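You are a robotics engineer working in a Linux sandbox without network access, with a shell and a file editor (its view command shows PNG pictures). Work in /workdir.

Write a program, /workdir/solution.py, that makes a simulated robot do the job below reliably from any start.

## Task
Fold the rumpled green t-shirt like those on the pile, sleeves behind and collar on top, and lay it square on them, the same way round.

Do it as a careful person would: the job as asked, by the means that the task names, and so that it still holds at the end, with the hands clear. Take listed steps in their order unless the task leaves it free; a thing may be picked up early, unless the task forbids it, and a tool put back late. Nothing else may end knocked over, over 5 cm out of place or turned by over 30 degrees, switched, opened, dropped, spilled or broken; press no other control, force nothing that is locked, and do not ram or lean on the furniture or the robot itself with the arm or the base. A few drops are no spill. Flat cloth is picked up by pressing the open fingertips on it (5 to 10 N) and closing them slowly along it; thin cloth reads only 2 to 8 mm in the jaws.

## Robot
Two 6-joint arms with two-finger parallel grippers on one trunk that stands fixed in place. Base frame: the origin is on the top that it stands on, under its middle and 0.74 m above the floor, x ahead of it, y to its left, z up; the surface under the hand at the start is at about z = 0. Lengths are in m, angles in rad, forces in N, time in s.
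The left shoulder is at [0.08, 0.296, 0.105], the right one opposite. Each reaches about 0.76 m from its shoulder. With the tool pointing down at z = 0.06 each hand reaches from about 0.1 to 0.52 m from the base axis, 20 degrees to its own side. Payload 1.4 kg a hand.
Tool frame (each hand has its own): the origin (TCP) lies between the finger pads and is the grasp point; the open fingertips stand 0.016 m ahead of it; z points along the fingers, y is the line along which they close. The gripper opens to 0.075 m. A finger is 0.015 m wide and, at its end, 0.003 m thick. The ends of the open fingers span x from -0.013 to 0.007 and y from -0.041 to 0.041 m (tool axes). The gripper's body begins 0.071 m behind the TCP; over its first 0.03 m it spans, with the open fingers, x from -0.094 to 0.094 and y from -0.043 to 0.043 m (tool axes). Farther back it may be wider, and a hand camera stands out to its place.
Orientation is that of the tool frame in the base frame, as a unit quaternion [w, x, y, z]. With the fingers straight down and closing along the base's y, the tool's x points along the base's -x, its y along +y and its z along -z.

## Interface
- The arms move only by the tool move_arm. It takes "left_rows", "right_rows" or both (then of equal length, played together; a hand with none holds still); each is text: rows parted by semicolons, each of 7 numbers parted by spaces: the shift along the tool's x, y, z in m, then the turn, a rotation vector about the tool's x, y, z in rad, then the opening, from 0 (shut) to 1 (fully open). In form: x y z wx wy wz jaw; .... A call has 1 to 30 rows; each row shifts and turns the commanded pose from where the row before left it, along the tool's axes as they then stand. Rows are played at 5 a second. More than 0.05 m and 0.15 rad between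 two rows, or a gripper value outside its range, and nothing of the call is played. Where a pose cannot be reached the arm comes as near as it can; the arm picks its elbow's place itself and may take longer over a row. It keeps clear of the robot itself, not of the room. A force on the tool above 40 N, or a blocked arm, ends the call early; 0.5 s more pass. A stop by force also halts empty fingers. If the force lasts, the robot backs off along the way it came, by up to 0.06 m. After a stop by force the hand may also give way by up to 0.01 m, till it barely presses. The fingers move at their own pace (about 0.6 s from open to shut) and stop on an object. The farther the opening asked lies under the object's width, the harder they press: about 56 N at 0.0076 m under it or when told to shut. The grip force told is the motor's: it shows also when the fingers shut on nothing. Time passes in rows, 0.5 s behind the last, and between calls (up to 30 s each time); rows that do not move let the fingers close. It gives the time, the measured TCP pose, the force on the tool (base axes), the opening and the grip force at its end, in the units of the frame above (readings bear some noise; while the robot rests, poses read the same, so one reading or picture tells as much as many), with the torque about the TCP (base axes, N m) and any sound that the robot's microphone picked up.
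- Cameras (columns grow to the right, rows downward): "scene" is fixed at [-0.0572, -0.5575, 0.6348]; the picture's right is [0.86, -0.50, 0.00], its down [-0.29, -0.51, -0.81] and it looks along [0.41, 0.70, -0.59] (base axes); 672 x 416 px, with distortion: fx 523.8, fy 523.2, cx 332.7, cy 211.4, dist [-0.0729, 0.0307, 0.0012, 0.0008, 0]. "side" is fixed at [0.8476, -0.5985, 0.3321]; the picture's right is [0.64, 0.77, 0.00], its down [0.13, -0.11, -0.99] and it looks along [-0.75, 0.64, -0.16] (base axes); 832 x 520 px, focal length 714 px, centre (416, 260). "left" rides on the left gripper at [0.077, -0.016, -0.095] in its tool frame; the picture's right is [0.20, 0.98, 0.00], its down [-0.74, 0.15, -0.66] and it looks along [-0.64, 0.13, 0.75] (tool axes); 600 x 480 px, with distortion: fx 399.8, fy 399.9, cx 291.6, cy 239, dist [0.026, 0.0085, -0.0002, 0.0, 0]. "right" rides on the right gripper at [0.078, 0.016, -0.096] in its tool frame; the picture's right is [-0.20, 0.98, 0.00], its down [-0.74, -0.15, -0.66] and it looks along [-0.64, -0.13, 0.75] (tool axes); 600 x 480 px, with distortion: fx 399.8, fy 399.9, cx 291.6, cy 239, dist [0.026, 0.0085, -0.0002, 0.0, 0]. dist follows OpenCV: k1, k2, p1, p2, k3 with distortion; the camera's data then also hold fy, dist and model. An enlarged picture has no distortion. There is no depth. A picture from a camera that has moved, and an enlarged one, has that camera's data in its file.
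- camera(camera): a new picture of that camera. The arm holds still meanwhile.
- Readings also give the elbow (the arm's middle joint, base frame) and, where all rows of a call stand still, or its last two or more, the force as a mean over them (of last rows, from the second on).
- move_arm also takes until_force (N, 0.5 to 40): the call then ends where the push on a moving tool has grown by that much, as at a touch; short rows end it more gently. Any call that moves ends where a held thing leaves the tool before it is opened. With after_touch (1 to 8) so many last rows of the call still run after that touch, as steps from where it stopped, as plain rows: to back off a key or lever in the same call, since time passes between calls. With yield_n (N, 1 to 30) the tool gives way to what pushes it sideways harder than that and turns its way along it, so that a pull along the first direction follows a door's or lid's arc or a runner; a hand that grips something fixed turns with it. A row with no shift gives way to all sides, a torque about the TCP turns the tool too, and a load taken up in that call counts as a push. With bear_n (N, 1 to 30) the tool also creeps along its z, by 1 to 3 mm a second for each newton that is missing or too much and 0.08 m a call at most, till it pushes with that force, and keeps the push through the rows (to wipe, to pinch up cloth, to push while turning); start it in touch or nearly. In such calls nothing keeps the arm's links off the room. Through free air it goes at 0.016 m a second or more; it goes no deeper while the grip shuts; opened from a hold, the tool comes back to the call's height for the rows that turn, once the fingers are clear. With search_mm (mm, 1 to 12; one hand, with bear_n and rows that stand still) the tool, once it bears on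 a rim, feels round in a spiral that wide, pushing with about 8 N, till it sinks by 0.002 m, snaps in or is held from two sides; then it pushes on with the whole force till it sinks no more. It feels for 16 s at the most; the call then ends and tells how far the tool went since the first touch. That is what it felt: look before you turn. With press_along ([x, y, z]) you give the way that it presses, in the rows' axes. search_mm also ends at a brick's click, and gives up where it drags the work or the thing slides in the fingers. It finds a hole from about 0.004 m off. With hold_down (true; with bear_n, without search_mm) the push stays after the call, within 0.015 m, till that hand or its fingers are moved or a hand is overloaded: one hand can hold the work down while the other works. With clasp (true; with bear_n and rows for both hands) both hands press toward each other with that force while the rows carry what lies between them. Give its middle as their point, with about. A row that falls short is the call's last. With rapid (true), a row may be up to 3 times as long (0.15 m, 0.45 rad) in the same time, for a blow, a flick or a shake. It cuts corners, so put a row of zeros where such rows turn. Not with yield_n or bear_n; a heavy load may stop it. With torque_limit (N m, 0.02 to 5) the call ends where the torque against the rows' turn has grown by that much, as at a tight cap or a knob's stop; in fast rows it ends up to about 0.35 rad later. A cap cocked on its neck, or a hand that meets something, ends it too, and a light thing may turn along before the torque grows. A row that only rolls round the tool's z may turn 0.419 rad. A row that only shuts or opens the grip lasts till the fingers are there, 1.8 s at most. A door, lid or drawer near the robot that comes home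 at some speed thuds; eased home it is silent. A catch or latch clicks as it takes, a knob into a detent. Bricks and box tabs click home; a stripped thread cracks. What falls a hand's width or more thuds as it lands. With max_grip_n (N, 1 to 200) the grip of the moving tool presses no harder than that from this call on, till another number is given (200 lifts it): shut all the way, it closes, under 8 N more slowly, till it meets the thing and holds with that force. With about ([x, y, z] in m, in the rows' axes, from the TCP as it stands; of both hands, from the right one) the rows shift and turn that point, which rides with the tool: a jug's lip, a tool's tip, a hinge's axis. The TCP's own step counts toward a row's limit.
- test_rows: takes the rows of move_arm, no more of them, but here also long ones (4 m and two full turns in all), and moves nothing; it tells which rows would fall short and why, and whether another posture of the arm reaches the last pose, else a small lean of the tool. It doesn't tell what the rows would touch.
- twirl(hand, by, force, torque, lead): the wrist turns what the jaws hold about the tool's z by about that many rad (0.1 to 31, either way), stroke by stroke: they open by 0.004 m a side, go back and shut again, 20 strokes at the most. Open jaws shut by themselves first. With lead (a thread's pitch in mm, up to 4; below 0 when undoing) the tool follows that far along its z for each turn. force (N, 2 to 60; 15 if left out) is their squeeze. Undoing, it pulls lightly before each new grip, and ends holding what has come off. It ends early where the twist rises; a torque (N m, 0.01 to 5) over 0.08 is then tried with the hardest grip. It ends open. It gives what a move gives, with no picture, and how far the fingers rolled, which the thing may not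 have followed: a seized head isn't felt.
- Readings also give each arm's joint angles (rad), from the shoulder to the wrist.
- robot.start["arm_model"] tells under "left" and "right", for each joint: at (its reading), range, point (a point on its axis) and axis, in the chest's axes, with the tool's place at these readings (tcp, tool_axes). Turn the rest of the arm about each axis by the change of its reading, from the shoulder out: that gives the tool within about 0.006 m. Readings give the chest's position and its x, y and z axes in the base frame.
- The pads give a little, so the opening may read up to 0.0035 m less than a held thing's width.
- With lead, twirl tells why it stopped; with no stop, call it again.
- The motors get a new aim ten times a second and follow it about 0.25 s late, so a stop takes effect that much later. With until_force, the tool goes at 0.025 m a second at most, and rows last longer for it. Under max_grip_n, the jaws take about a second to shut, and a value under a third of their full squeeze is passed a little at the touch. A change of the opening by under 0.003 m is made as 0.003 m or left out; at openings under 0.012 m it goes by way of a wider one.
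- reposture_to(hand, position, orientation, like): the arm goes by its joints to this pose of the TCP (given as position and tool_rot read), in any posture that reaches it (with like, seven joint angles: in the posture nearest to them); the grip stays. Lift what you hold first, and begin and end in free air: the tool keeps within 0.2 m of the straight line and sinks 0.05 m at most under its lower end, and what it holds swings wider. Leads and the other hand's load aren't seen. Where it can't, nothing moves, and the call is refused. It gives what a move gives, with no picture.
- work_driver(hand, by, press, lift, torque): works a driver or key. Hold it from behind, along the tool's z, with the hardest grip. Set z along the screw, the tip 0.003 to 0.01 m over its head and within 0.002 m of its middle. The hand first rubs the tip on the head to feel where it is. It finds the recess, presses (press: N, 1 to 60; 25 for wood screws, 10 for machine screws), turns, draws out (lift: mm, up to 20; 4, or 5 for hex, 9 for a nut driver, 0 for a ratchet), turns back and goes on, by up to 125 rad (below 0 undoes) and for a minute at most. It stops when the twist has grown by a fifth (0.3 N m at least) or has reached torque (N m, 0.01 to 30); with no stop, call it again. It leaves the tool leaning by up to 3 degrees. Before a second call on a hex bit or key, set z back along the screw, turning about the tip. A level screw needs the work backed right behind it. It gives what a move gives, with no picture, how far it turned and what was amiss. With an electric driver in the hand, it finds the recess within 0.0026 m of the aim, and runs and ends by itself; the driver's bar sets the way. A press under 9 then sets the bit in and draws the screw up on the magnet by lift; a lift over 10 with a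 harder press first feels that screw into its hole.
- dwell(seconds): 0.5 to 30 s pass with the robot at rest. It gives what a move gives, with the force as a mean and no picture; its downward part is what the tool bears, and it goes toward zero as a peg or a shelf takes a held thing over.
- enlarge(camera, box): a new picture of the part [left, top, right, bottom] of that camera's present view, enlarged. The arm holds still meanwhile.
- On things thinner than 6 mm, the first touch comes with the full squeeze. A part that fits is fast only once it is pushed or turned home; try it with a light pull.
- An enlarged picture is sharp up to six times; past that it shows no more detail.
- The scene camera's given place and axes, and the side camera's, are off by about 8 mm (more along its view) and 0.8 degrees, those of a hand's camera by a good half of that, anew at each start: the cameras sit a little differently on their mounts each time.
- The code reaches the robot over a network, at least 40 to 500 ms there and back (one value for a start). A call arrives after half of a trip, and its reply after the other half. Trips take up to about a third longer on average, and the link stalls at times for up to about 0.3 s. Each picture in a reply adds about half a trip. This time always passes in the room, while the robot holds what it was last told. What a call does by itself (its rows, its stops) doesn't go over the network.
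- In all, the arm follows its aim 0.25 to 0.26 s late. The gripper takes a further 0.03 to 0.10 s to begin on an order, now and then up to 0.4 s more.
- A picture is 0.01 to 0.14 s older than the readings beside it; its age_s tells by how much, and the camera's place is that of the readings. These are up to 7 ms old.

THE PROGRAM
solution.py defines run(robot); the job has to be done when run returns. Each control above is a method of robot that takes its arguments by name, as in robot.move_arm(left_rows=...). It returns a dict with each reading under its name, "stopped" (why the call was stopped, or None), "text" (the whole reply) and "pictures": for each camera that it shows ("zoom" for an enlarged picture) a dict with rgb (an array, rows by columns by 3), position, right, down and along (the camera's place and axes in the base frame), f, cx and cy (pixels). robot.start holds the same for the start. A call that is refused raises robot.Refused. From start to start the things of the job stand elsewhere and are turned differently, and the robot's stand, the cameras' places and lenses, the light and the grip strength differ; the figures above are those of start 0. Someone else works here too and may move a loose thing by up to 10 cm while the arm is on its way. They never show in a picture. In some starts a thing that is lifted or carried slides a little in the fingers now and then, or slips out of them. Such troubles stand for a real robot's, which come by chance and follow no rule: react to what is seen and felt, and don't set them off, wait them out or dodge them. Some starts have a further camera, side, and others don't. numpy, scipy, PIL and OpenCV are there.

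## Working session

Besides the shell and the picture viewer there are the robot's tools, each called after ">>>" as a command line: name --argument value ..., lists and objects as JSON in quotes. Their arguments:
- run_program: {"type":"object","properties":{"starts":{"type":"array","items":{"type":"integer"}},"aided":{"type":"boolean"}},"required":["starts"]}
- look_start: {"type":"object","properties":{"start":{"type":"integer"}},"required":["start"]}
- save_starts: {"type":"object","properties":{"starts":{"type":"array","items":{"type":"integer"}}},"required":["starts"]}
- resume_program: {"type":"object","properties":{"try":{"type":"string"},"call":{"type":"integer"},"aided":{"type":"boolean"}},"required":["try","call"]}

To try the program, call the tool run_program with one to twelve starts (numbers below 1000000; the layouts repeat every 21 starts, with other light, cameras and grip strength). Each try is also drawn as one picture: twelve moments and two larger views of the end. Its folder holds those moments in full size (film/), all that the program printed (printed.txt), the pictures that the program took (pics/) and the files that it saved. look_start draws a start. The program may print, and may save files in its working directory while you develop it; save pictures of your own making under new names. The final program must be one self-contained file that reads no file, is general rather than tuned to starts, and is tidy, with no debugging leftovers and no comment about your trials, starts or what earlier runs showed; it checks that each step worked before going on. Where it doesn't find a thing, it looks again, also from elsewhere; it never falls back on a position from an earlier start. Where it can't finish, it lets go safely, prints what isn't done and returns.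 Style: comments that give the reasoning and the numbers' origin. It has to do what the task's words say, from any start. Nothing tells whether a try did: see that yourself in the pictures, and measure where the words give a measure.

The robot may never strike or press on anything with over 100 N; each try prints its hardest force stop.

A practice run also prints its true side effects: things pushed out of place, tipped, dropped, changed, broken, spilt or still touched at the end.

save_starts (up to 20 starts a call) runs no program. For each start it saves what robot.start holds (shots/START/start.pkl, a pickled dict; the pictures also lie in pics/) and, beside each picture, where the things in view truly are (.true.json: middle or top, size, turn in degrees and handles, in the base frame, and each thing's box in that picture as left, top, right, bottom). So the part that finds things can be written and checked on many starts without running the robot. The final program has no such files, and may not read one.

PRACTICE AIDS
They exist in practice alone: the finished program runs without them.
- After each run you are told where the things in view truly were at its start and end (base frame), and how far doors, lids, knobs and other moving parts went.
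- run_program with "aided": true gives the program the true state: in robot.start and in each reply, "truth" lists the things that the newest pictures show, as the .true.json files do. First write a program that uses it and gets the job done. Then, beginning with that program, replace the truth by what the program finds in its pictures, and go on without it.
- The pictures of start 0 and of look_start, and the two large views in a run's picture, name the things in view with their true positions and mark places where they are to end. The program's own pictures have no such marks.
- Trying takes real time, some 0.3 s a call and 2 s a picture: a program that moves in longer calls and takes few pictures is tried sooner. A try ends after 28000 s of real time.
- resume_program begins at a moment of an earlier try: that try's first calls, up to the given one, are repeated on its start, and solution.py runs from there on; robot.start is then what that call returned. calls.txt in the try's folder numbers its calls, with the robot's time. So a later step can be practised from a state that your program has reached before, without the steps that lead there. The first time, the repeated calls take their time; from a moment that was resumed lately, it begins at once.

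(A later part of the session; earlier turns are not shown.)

View /workdir/v/a.png

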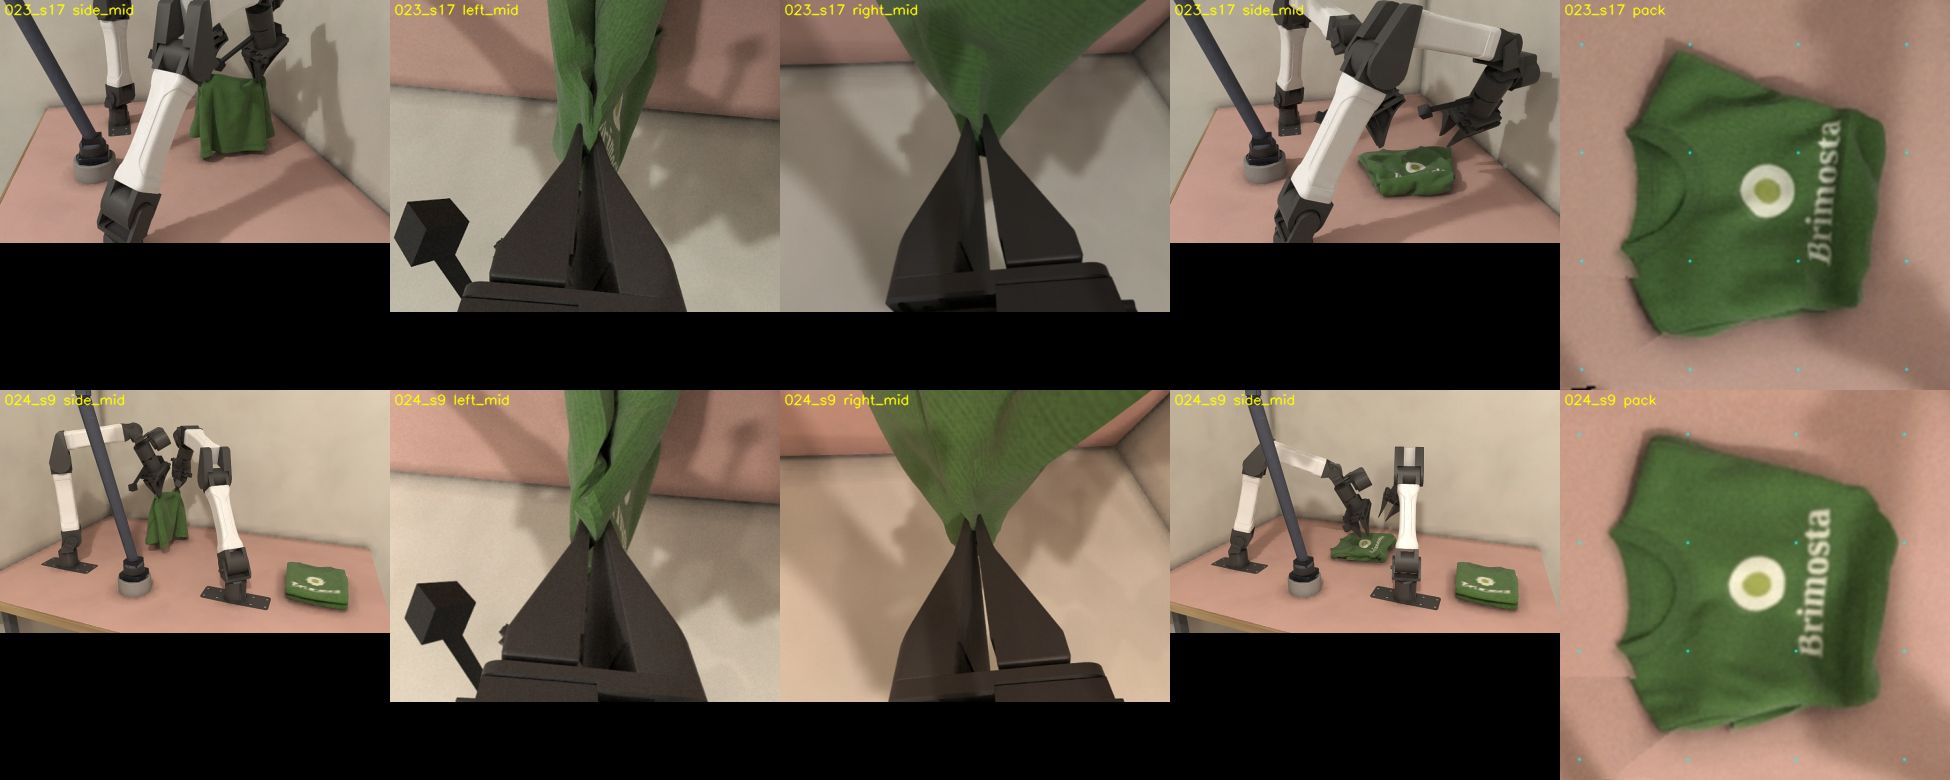

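```bash
cd /workdir && ls && ls src && wc -l src/*.py
```

```text
__pycache__
base.py
cal1.py
cal2.py
cal3.py
cal4.py
cal5.py
cal6.py
e1.py
e2.py
e3.py
e4.py
e5.py
e6.py
e7.py
e8.py
ends.py
kin.py
lib.py
maps.py
meas.py
mk.sh
mock.py
opt.py
ortho.py
pics
runs
sheet.py
shots
show.py
solution.py
src
start0
t1.py
t14.py
t15.py
t16.py
t17.py
t2.py
v
variants.json
views.py
a_geometry.py
b_motion.py
c_vision.py
d_map.py
dev.py
e_job.py
f_steps.py
x13.py
x14.py
x15.py
x16.py
x17.py
x18.py
x19.py
  122 src/a_geometry.py
  129 src/b_motion.py
  174 src/c_vision.py
   81 src/d_map.py
   70 src/dev.py
   97 src/e_job.py
   65 src/f_steps.py
   46 src/x13.py
  108 src/x14.py
  132 src/x15.py
   31 src/x16.py
   45 src/x17.py
   48 src/x18.py
   37 src/x19.py
 1185 total
```

```bash
cd /workdir && cat src/a_geometry.py src/b_motion.py
```

```text
import cv2
import numpy as np
from scipy import ndimage
from scipy.spatial import cKDTree
from scipy.spatial.transform import Rotation

HANDS = ("left", "right")
SIDE = {"left": 1, "right": -1}
UP = np.array([0.0, 0.0, 1.0])
TIP = 0.016        # the fingertips stand this far ahead of the TCP
FULL_GAP = 0.075   # the gripper's whole opening


class Trouble(Exception):
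    """A step did not work out."""


# ---------------------------------------------------------------- geometry

def vec(*numbers):
    return np.array(numbers, float)


def turn(rotvec):
    return cv2.Rodrigues(np.array(rotvec, float))[0]


def rotvec(matrix):
    return Rotation.from_matrix(matrix).as_rotvec()


def along(degrees):
    """The level unit vector with this heading."""
    return vec(np.cos(np.radians(degrees)), np.sin(np.radians(degrees)), 0)


def heading(v):
    return np.degrees(np.arctan2(v[1], v[0]))


def wrap(degrees):
    return (degrees + 180) % 360 - 180


def tool(yaw, lean=0.0, toward=0.0):
    """Fingers down, closing across the heading `yaw`; then the tips lean toward a heading."""
    down = turn(np.radians(yaw) * UP) @ np.diag([-1.0, 1.0, -1.0])
    return turn(np.radians(lean) * along(toward - 90)) @ down


class Arm:
    """One arm's kinematics, from the model that the robot gives."""

    MOVING = [0, 1, 3, 4, 5, 6]   # the third of the seven readings belongs to no joint

    def __init__(self, model, chest):
        self.rest = np.array(model["at"])[self.MOVING]
        self.points = np.array(model["point"])[self.MOVING] + chest
        axes = np.array(model["axis"])[self.MOVING]
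        self.axes = axes / np.linalg.norm(axes, axis=1, keepdims=True)
        self.tcp = np.array(model["tcp"]) + chest
        self.tool_axes = Rotation.from_matrix(np.array(model["tool_axes"]).T).as_matrix()
        # The margin keeps a trailing or sagging arm off its joints' ends.
        self.low, self.high = (np.array(model["range"])[self.MOVING] + [0.06, -0.06]).T
        # The elbow is straight at 0.24 rad; near there the arm stalls and misreads forces.
        self.low[2] = 0.62
        self.foot = self.points[0] * [1, 1, 0]
        self.offset = np.zeros(6)   # true joint angles less the readings
        self.mount = np.zeros(6)    # the camera's true turn and shift on its mount

    def chain(self, q):
        """The tool's place and axes, and each joint's place and axis."""
        rot, shift, points, axes = np.eye(3), np.zeros(3), [], []
        for point, axis, angle in zip(self.points, self.axes, q - self.rest):
            points.append(rot @ point + shift)
            axes.append(rot @ axis)
            step = turn(axis * angle)
            shift = rot @ (point - step @ point) + shift
            rot = rot @ step
        return rot @ self.tcp + shift, rot @ self.tool_axes, np.array(points), np.array(axes)

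    def pose(self, q):
        return self.chain(q)[:2]

    def within_reach(self, tip, axes):
        """The axes, leaned outward as far as a high or far place demands."""
        out = (tip - self.foot) * [1, 1, 0]
        reach = np.linalg.norm(out)
        lean = np.arctan2(axes[:, 2] @ out / reach, -axes[2, 2])
        # Seen from the side the arm is two links of 0.26 m from a shoulder at (0.02, 0.105),
        # and the fingertips hang 0.257 m under the wrist and 0.044 m nearer in.
        for need in np.arange(lean, np.pi / 2, 0.01):
            wrist = complex(reach - 0.02, tip[2] - 0.105) + complex(0.044, 0.257) * np.exp(1j * need)
            if abs(wrist) < 0.5 and np.angle(wrist) - np.arccos(abs(wrist) / 0.52) < need + 0.07:
                break
        return turn((need - lean) * np.cross(out / reach, UP)) @ axes

    def solve(self, tip, axes, q):
        """True joint angles for the fingertips' pose, from the guess q; the lean gives way."""
        axes = self.within_reach(tip, axes)
        place = tip - TIP * axes[:, 2]
        weight = 0.02   # m per rad: the place counts far more than the lean
        low, high = self.low + self.offset, self.high + self.offset
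        q = np.clip(q, low, high)
        for _ in range(40):
            p, rot, points, hinges = self.chain(q)
            error = np.r_[place - p, weight * rotvec(axes @ rot.T)]
            jacobian = np.r_[np.cross(hinges, p - points).T, weight * hinges.T]
            free = np.ones(6, bool)
            for _ in range(3):
                j = jacobian * free
                step = np.linalg.solve(j.T @ j + 2e-5 * np.eye(6), j.T @ error)
                stuck = ((q <= low) & (step < 0)) | ((q >= high) & (step > 0))
                if not stuck.any():
                    break
                free &= ~stuck
            size = np.abs(step).max()
            q = np.clip(q + step * 0.3 / max(size, 0.3), low, high)
            if size < 1e-3:
                break
        return q


# ---------------------------------------------------------------- moving

class Hands:
    """Moves the fingertips in true coordinates, through the robot's relative rows."""

    def __init__(self, robot):
        self.robot, self.now = robot, robot.start
        chest = np.array(self.now["chest position"])
        self.arms = {h: Arm(self.now["arm_model"][h], chest) for h in HANDS}
        # Rows count along the commanded axes, so these are tracked; the commanded place is
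        # taken from the reading at each call, which cancels the soft joints' sag.
        self.aimed = {h: self.read_pose(h)[1] for h in HANDS}
        self.jaw = {h: 1.0 for h in HANDS}

    def readings(self, hand):
        return np.array(self.now[hand + "_joint angles"])[Arm.MOVING]

    def joints(self, hand):
        return self.readings(hand) + self.arms[hand].offset

    def read_pose(self, hand):
        w, x, y, z = self.now[hand + "_tool_rot"]
        return np.array(self.now[hand + "_position"]), Rotation.from_quat([x, y, z, w]).as_matrix()

    def pose(self, hand):
        """The fingertips' true place and the tool's true axes."""
        place, axes = self.arms[hand].pose(self.joints(hand))
        return place + TIP * axes[:, 2], axes

    def gap(self, hand):
        return self.now[hand + "_finger_gap"]

    def call(self, rows, **options):
        """One call of move_arm; a stop leaves the command where the tool is."""
        self.now = self.robot.move_arm(**options, **{
            h + "_rows": ";".join(" ".join(f"{x:.5f}" for x in row) for row in rows[h])
            for h in rows})
        if self.now["stopped"] or "out of reach" in self.now["text"]:
            self.aimed.update({h: self.read_pose(h)[1] for h in rows})
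            raise Trouble(self.now["stopped"] or "a pose was out of reach")

    def play(self, paths):
        """Play equally long lists of true joint angles, split into rows that are short enough."""
        last = {h: (self.read_pose(h)[0], self.aimed[h]) for h in paths}
        rows = {h: [] for h in paths}
        for step in zip(*paths.values()):
            goal = {h: self.arms[h].pose(q - self.arms[h].offset) for h, q in zip(paths, step)}
            shift = {h: goal[h][0] - last[h][0] for h in paths}
            swing = {h: rotvec(last[h][1].T @ goal[h][1]) for h in paths}
            parts = 1 + int(max(max(np.linalg.norm(shift[h]) / 0.049,
                                    np.linalg.norm(swing[h]) / 0.148) for h in paths))
            for h in paths:
                rows[h] += [[*(shift[h] @ last[h][1] @ turn(swing[h] * k / parts) / parts),
                             *(swing[h] / parts), self.jaw[h]] for k in range(parts)]
            last = goal
        self.aimed.update({h: last[h][1] for h in paths})
        for first in range(0, len(next(iter(rows.values()))), 30):
            self.call({h: rows[h][first:first + 30] for h in rows})

    def move(self, *waypoints, pace=0.04):
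        """Straight lines through waypoints {hand: (fingertips, axes)}, pace metres a row."""
        last = {h: self.pose(h) for h in waypoints[0]}
        paths = {h: [self.joints(h)] for h in last}
        for goal in waypoints:
            swing = {h: rotvec(last[h][1].T @ goal[h][1]) for h in last}
            steps = 1 + int(max(max(np.linalg.norm(goal[h][0] - last[h][0]) / pace,
                                    np.linalg.norm(swing[h]) / 0.13) for h in last))
            for share in np.arange(1, steps + 1) / steps:
                for h in last:
                    axes = last[h][1] @ turn(swing[h] * share)
                    tip = last[h][0] + (goal[h][0] - last[h][0]) * share
                    paths[h].append(self.arms[h].solve(tip, axes, paths[h][-1]))
            last = goal
        self.play({h: path[1:] for h, path in paths.items()})

    def swing(self, goals):
        """Go to true joint angles {hand: q} by the joints, which never meets a joint's end."""
        steps = 1
        for h, q in goals.items():
            poses = [self.arms[h].pose(a) for a in np.linspace(self.joints(h), q, 9)]
            steps = max([steps] + [8 * max(np.linalg.norm(a[0] - b[0]) / 0.046,
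                                           np.linalg.norm(rotvec(a[1].T @ b[1])) / 0.14)
                                   for a, b in zip(poses, poses[1:])])
        self.play({h: np.linspace(self.joints(h), q, int(steps) + 2)[1:] for h, q in goals.items()})

    def swing_to(self, goals):
        """Go to poses {hand: (fingertips, axes)} by the joints."""
        self.swing({h: self.arms[h].solve(tip, axes, self.guess(h, tip, axes))
                    for h, (tip, axes) in goals.items()})

    def guess(self, hand, tip, axes):
        """Of a few plain postures that face the place, the one whose tool is turned most alike."""
        arm = self.arms[hand]
        postures = [vec(0, 0, 1.6, 1.3, 1.57, roll) for roll in (-1.6, -0.8, 0, 0.8, 1.6)]
        for q in postures:
            q[0] = np.radians(heading(tip - arm.foot)) * arm.axes[0, 2]
        return min(postures, key=lambda q: np.linalg.norm(rotvec(arm.pose(q)[1].T @ axes)))

    def settle(self, goals):
        """Friction leaves the tool some millimetres short: add what is missing, twice at most."""
        for _ in range(2):
            if all(np.linalg.norm(self.pose(h)[0] - tip) < 0.003 for h, (tip, _) in goals.items()):
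                return
            self.move(goals)

    def stand(self, hands, rows=1, **options):
        self.call({h: [[0, 0, 0, 0, 0, 0, self.jaw[h]]] * rows for h in hands}, **options)

    def grip(self, hands, opening):
        self.jaw.update({h: opening for h in hands})
        self.stand(hands)

    def press(self, hand, force):
        """Creep straight down from just above the cloth until the fingertips bear on it."""
        down = [float(x) for x in -UP @ self.aimed[hand]]
        for _ in range(5):
            height = self.pose(hand)[0][2]
            self.stand([hand], 4, bear_n=force, press_along=down)
            if height - self.pose(hand)[0][2] < 0.002:
                return
        raise Trouble("the fingers did not come to rest on the cloth")

    def picture(self, hand):
        return self.readings(hand), self.robot.camera(camera=hand)["pictures"][hand]

    def view(self, hand):
        return View(self.arms[hand], *self.picture(hand))
```

```bash
cd /workdir && cat src/c_vision.py src/d_map.py src/dev.py
```

```text
# ---------------------------------------------------------------- seeing

CLOTH_Z = 0.003   # the outline of two flat layers of cloth lies about this high


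def tint_of(rgb):
    """Green less red as a share of all light: shadows and exposure do not change it."""
    smooth = cv2.GaussianBlur(rgb.astype(np.float32), (0, 0), 0.8)
    return (smooth[..., 1] - smooth[..., 0]) / (smooth.sum(2) + 20)


def own_hand(pictures):
    """The pixels that are dark and not green in most of a hand's pictures: its open gripper."""
    votes = 0
    for picture in pictures:
        level = cv2.GaussianBlur(picture["rgb"].max(2), (0, 0), 1)
        votes += (level < 0.62 * np.percentile(level, 80)) & (tint_of(picture["rgb"]) < 0.03)
    parts = ndimage.label(ndimage.binary_opening(votes > 0.7 * len(pictures)))[0]
    return ndimage.binary_fill_holes(np.isin(parts, parts[-1][parts[-1] > 0]))


class View:
    """A hand camera's picture, sorted into green cloth, bare table and the rest."""

    def __init__(self, arm, readings, picture):
        self.arm, self.readings, self.rgb = arm, readings, picture["rgb"]
        self.lens = np.array([[picture["f"], 0, picture["cx"]],
                              [0, picture.get("fy", picture["f"]), picture["cy"]], [0, 0, 1]])
        self.dist = np.array(picture.get("dist", np.zeros(5)), float)
        self.play = np.zeros(6)   # this posture's own turn and shift, from the joints' slack
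        p, rot = arm.pose(readings)
        axes = np.array([picture["right"], picture["down"], picture["along"]]).T
        self.axes_on_tool = rot.T @ Rotation.from_matrix(axes).as_matrix()
        self.place_on_tool = rot.T @ (np.array(picture["position"]) - p)

        tint = tint_of(self.rgb)
        clearance = ndimage.distance_transform_edt(~arm.in_picture)
        self.clear = clearance > 4
        self.cloth = ndimage.binary_opening((tint > 0.03) & self.clear, iterations=2)
        self.cloth = ndimage.binary_fill_holes(self.cloth)   # the print belongs to the cloth
        self.table = ndimage.binary_opening((tint < -0.035) & self.clear) & ~self.cloth

        edge = self.cloth & ~ndimage.binary_erosion(self.cloth, border_value=1)
        edge &= (ndimage.distance_transform_edt(~self.table) < 4.5) & (clearance > 8)
        rows, cols = (a[::4] for a in np.nonzero(edge))
        blur = cv2.GaussianBlur(self.cloth.astype(np.float32), (0, 0), 3)
        inward = np.stack([g[rows, cols] for g in np.gradient(blur)[::-1]], 1)
        inward /= np.linalg.norm(inward, axis=1, keepdims=True) + 1e-9
        pixels = np.c_[cols, rows].astype(float)
        self.edge_rays = self.rays(pixels)
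        self.tangent_rays = self.rays(pixels + inward[:, ::-1] * [1, -1])

    def fingertip_miss(self, mount):
        """How many pixels the two fingertips are seen from where this mount would show them."""
        tips = vec([0.007, -0.039, TIP], [0.007, 0.039, TIP]) - self.place_on_tool
        rows, cols = np.nonzero(self.arm.in_picture)
        seen = []
        for u, v in self._pixels(tips @ self.axes_on_tool):
            near = np.hypot(cols - u, rows - v) < 60
            top = near & (rows < rows[near].min() + 4)
            seen.append([cols[top].mean(), rows[top].min()])
        shown = self._pixels((tips - mount[3:]) @ turn(mount[:3]) @ self.axes_on_tool)
        return (shown - seen).ravel()

    def _pixels(self, seen):
        depth = np.maximum(seen[..., 2], 1e-3)
        x, y = seen[..., 0] / depth, seen[..., 1] / depth
        k1, k2, p1, p2, k3 = self.dist
        r2 = np.minimum(x * x + y * y, 2.0)
        scale = 1 + r2 * (k1 + r2 * (k2 + r2 * k3))
        x, y = (x * scale + 2 * p1 * x * y + p2 * (r2 + 2 * x * x),
                y * scale + p1 * (r2 + 2 * y * y) + 2 * p2 * x * y)
        return np.stack([x, y], -1) * np.diag(self.lens)[:2] + self.lens[:2, 2]

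    def rays(self, pixels):
        if len(pixels) == 0:
            return np.zeros((0, 3))
        flat = cv2.undistortPoints(pixels[:, None], self.lens, self.dist)[:, 0]
        return np.c_[flat, np.ones(len(flat))]

    def camera(self):
        """The camera's true place and axes, as well as they are known."""
        p, rot = self.arm.pose(self.readings + self.arm.offset)
        p, rot = p + self.play[3:], turn(self.play[:3]) @ rot
        return (p + rot @ (self.place_on_tool + self.arm.mount[3:]),
                rot @ turn(self.arm.mount[:3]) @ self.axes_on_tool)

    def project(self, points):
        place, axes = self.camera()
        return self._pixels((points - place) @ axes)

    def outline(self, z=CLOTH_Z):
        """The cloth's edge cast on the level z: points and their unit normals."""
        place, axes = self.camera()
        cast = []
        for rays in (self.edge_rays, self.tangent_rays):
            way = rays @ axes.T
            cast.append(place + way * (z - place[2]) / np.minimum(way[:, 2:], -1e-3))
        normals = np.cross(cast[1] - cast[0], UP)
        return cast[0], normals / (np.linalg.norm(normals, axis=1, keepdims=True) + 1e-12)


def pair_up(points, normals, others, other_normals, reach):
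    """Indices of outline points that lie within reach of each other and face the same way."""
    if len(points) == 0 or len(others) == 0:
        return np.zeros(0, int), np.zeros(0, int)
    tree = cKDTree(np.c_[others, reach * other_normals])
    distance, nearest = tree.query(np.c_[points, reach * normals])
    near = np.flatnonzero(distance < reach)
    return near, nearest[near]


def calibrate(views):
    """Find the joints' offsets and the cameras' mounts that make all views' outlines agree.

    Returns for each view the share of its outline that other views confirm within 4 mm.
    """
    arms = list(dict.fromkeys(view.arm for view in views))
    first_play = 12 * len(arms)
    # What to expect: joints 2 degrees off, mounts 0.5 degrees and 3 mm, as the robot's
    # description has it; a posture's own slack is a fraction of that.
    spread = np.r_[np.tile([0.04] * 6 + [0.008] * 3 + [0.004] * 3, len(arms)),
                   np.tile([0.008] * 3 + [0.002] * 3, len(views))]
    x = np.zeros(len(spread))
    for reach in np.r_[np.geomspace(0.08, 0.004, 14), 0.004, 0.004]:
        for i, arm in enumerate(arms):
            arm.offset, arm.mount = x[12 * i:12 * i + 6], x[12 * i + 6:12 * i + 12]
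        outlines, slopes = [], []
        prior = np.diag(spread ** -2)
        for k, view in enumerate(views):
            own = slice(first_play + 6 * k, first_play + 6 * k + 6)
            view.play = x[own]
            tcp, rot, joints, hinges = view.arm.chain(view.readings + view.arm.offset)
            place = view.camera()[0]
            # How the camera turns and shifts with each unknown.
            motion = np.zeros((6, len(x)))
            i = 12 * arms.index(view.arm)
            motion[:, i:i + 6] = np.r_[hinges.T, np.cross(hinges, place - joints).T]
            motion[:3, i + 6:i + 9] = motion[3:, i + 9:i + 12] = rot
            motion[:, own] = np.eye(6)
            motion[3:, own][:, :3] = np.cross(np.eye(3), place - tcp).T
            # The fingertips themselves are only some millimetres off.
            tip = np.zeros((3, len(x)))
            tip[:, i:i + 6] = np.cross(hinges, tcp - joints).T
            prior += tip.T @ tip / (0.008 ** 2 * len(views))
            points, normals = view.outline()
            ray = points - place
            # A ray's foot slides along the ray to stay on the table.
            felt = normals - UP * ((normals * ray).sum(1) / ray[:, 2])[:, None]
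            outlines.append((points, normals))
            slopes.append(np.c_[np.cross(ray, felt), felt] @ motion)
        normal, gradient = prior, prior @ x
        for i, arm in enumerate(arms):
            view = next(view for view in views if view.arm is arm)
            miss = view.fingertip_miss(arm.mount)
            slope = np.zeros((4, len(x)))
            for k, nudge in enumerate(1e-4 * np.eye(6)):
                slope[:, 12 * i + 6 + k] = (view.fingertip_miss(arm.mount + nudge) - miss) / 1e-4
            normal += slope.T @ slope / 2 ** 2   # a tip is found to 2 pixels
            gradient += slope.T @ miss / 2 ** 2
        confirmed = [np.zeros(len(points), bool) for points, _ in outlines]
        for a, b in zip(*np.triu_indices(len(views), 1)):
            i, j = pair_up(*outlines[a], *outlines[b], reach)
            miss = ((outlines[a][0][i] - outlines[b][0][j]) * outlines[b][1][j]).sum(1)
            # Neighbouring points err alike, so each counts for little.
            weight = 0.3 / len(views) / ((reach / 4) ** 2 + miss ** 2)
            slope = slopes[a][i] - slopes[b][j]
            normal += slope.T @ (slope * weight[:, None])
            gradient += slope.T @ (miss * weight)
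            confirmed[a][i] = confirmed[b][j] = True
        x = x - np.linalg.solve(normal, gradient)
    return np.array([c.mean() if len(c) else 0.0 for c in confirmed])


CELL = 0.002                  # the map's grain
MAP_X, MAP_Y = (-0.06, 0.80), (-0.72, 0.52)   # all that the arms reach


class Map:
    """Views merged on the level z, as seen from straight above."""

    def __init__(self, views, z=CLOTH_Z):
        x, y = np.meshgrid(np.arange(*MAP_X, CELL), np.arange(*MAP_Y, CELL), indexing="ij")
        self.points = np.stack([x, y, np.full_like(x, z)], -1)
        cloth, table = np.zeros((2, *x.shape), bool)
        colour, weights = np.zeros((*x.shape, 3)), np.zeros(x.shape)
        for view in views:
            pixels = view.project(self.points).astype(np.float32)
            layers = np.dstack([view.cloth, view.table, view.clear]).astype(np.float32)
            layers = cv2.remap(layers, pixels, None, cv2.INTER_LINEAR) > 0.5
            cloth |= layers[..., 0]
            table |= layers[..., 1]
            # The steepest view of a spot shows it best.
            ray = self.points - view.camera()[0]
            weight = layers[..., 2] * (ray[..., 2] ** 2 / (ray ** 2).sum(-1)) ** 8
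            colour += cv2.remap(view.rgb, pixels, None, cv2.INTER_LINEAR) * weight[..., None]
            weights += weight
        self.rgb = (colour / (weights[..., None] + 1e-30)).astype(np.uint8)
        self.table = table
        # What stands up hides the table behind it from one view, but not from another.
        self.cloth = ndimage.binary_fill_holes(ndimage.binary_opening(cloth & ~table, iterations=2))

    def pieces(self):
        """The masks of the pieces of cloth over 100 cm2, the largest first."""
        labels, count = ndimage.label(self.cloth)
        masks = [labels == k for k in 1 + np.argsort(-np.bincount(labels.ravel())[1:])[:4]]
        return [m for m in masks if m.sum() * CELL ** 2 > 0.01]

    def contour(self, mask):
        """The mask's outline as complex numbers, anticlockwise, one every CELL."""
        found = cv2.findContours(mask.astype(np.uint8), cv2.RETR_EXTERNAL, cv2.CHAIN_APPROX_NONE)
        cols, rows = max(found[0], key=len)[:, 0].T
        line = ndimage.gaussian_filter1d(self.points[rows, cols, :2], 1.5, axis=0, mode="wrap")
        line = line @ [1, 1j]
        if (np.conj(line) * np.roll(line, -1)).imag.sum() < 0:
            line = line[::-1]
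        return evenly(np.r_[line, line[0]])


def evenly(line):
    length = np.r_[0, np.cumsum(np.abs(np.diff(line)))]
    return np.interp(np.arange(0, length[-1], CELL), length, line)


class Frame:
    """A place and a heading on the table; frame(s, t) lies s ahead of it and t to its left."""

    def __init__(self, origin, yaw):
        self.origin, self.yaw = vec(origin[0], origin[1], 0), yaw

    def __call__(self, s, t=0.0, z=0.0):
        return self.origin + s * along(self.yaw) + t * along(self.yaw + 90) + z * UP

    def local(self, points):
        return (points - self.origin) @ turn(np.radians(self.yaw) * UP)


def match(contour, corners, accept=lambda frame: True):
    """Where a stretch of the contour runs most like the line through corners [(s, t), ...].

    Returns the frame of those corners and the mean miss.
    """
    shape = evenly(np.array(corners) @ [1, 1j])
    stretches = contour[(np.arange(len(contour))[:, None] + np.arange(len(shape))) % len(contour)]
    centred = stretches - stretches.mean(1, keepdims=True)
    spin = np.exp(1j * np.angle(centred @ np.conj(shape - shape.mean())))
    miss = np.abs(centred - spin[:, None] * (shape - shape.mean())).mean(1)
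    for k in np.argsort(miss):
        origin = stretches[k].mean() - spin[k] * shape.mean()
        frame = Frame((origin.real, origin.imag), np.degrees(np.angle(spin[k])))
        if accept(frame):
            return frame, miss[k]
    return None, np.inf


# ---- development only
import time, pickle, glob, json
say=print; _LOG=[]
def log(*a):
    if not _LOG: _LOG.append(open('log.txt','w'))
    say(*a,file=_LOG[0],flush=True)
class Spy:
    def __init__(s,r):
        s.r=r; s.start=r.start; s.n=0; s.Refused=r.Refused; s.truth=None; s.tl=''; s.seen=set()
    def __getattr__(s,name):
        def f(**kw):
            t=time.time(); L=getattr(s.r,name)(**kw); s.n+=1
            if 'clock' in L:
                hs=[h for h in HANDS if h+'_rows' in kw]; n=kw[hs[0]+'_rows'].count(';')+1 if hs else 0
                o={k:v for k,v in kw.items() if 'rows' not in k and k!='press_along'}
                log(f"[{s.n}] {time.time()-t:.0f}s t={L['clock']} n={n} {o or ''} {(L['stopped'] or '')[:90]}",*[f"| {h[0]} {(s.H.pose(h)[0]*1e3).round().astype(int) if 0 else (true_tip(s.H,L,h)*1e3).round().astype(int)} F{np.round(L[h+'_wrist_force']).astype(int)} g{L[h+'_finger_gap']*1e3:.1f}/{L[h+'_grasp_force']:.0f}" for h in hs])
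                for l in L['text'].split('\n'):
                    if not l.startswith(('left_','right_','chest','clock','stopped')) and 'joints allow' not in l and 'so far' not in l: log('     >>',l[:250])
                e=np.array(L['left_elbow'])
                if e[1]-e[0]>0.45: log('     !! left elbow',e)
            if 'truth' in L:
                T=L['truth']; T=T['things'] if isinstance(T,dict) else T
                for th in T:
                    if th['name']=='green t-shirt': s.truth=th; s.tl=f"c {(np.array(th['corners'])*1e3).round().astype(int).tolist()} own {(np.array(th['own_corners'])*1e3).round().astype(int).tolist()} neck {(np.array(th['neck'])*1e3).round().astype(int).tolist()} open {th['lies_open']} top {th['top_z']}"
            return L
        return f
def true_tip(H,L,h):
    p,R=H.arms[h].pose(np.array(L[h+'_joint angles'])[Arm.MOVING]+H.arms[h].offset); return p+TIP*R[:,2]
def snap(H,cams,tag):
    for c in cams.split():
        if c=='side' and 'side' not in H.robot.start.get('pictures',{}): continue
        p=H.robot.camera(camera=c)['pictures'][c]; cv2.imwrite(f'p_{H.robot.n:03d}_{c}_{tag}.jpg',p['rgb'][...,::-1])
    log('   ',tag,H.robot.tl)
def draw(H,m,tag,marks=(),lines=()):
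    im=np.ascontiguousarray(m.rgb[...,::-1]); k=2; im=cv2.resize(im,None,fx=k,fy=k,interpolation=cv2.INTER_CUBIC)
    px=lambda p:(int(((p[1]-MAP_Y[0])/CELL+0.5)*k),int(((p[0]-MAP_X[0])/CELL+0.5)*k))
    for x in np.arange(0,0.8,0.1):
        for y in np.arange(-0.7,0.51,0.1): cv2.circle(im,px((x,y)),1,(255,255,0),-1)
    for p in marks: cv2.circle(im,px(p),4,(0,0,255),-1)
    for l in lines: cv2.polylines(im,[np.array([px(p) for p in l])],False,(0,255,255),1,cv2.LINE_AA)
    cv2.imwrite(f'm_{H.robot.n:03d}_{tag}.jpg',im[::-1,::-1]); log('   ',tag,H.robot.tl)
def which_start(robot):
    p=robot.start['pictures']['scene']['position']
    for f in glob.glob('/workdir/shots/*/pics/000_scene.json'):
        if np.abs(np.array(json.load(open(f))['position'])-p).max()<1e-3: return int(f.split('/')[3])
    return -1

def save_state(J,**kw):
    H=J.hands; kw={k:(('F',v.origin,v.yaw) if isinstance(v,Frame) else v) for k,v in kw.items()}
    pickle.dump(dict(arms={h:a.__dict__ for h,a in H.arms.items()},aimed=H.aimed,jaw=H.jaw,now={k:v for k,v in H.now.items() if k not in('pictures','truth')},kw=kw),open(f'state_{H.robot.n}.pkl','wb')); say('state',H.robot.n)
def load_state(robot,f):
    D=pickle.load(open(f,'rb')); robot=Spy(robot); robot.start=pickle.load(open('/workdir/shots/2/start.pkl','rb')); J=Job(robot); H=robot.H=J.hands
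    for h in HANDS: H.arms[h].__dict__.update(D['arms'][h])
    H.aimed,H.jaw,H.now=D['aimed'],D['jaw'],D['now']
    return J,{k:(Frame(*v[1:]) if isinstance(v,tuple) and isinstance(v[0],str) else v) for k,v in D['kw'].items()}
def resume_state(robot):
    """find the saved state that fits robot.start (a hand picture or readings) and the variant for it"""
    best=None
    for f in glob.glob('/workdir/runs/*/state_*.pkl'):
        n=pickle.load(open(f,'rb'))['now']
        if 'left_position' in robot.start: d=sum(np.abs(np.array(n[h+'_position'])-robot.start[h+'_position']).sum() for h in HANDS)
        else:
            h,p=next(iter(robot.start['pictures'].items())); w,x,y,z=n[h+'_tool_rot']
            d=np.linalg.norm(np.array(n[h+'_position'])+Rotation.from_quat([x,y,z,w]).apply([.0775,-.016*SIDE[h],-.0955])-p['position'])
        if best is None or d<best[0]: best=(d,f)
    J,kw=load_state(robot,best[1]); key=best[1].split('/')[3]
    V=json.load(open('/workdir/variants.json')); v={**V.get('all',{}),**V.get(key,{})}
    say(key,round(best[0],4),v)
    return J,kw,v
```

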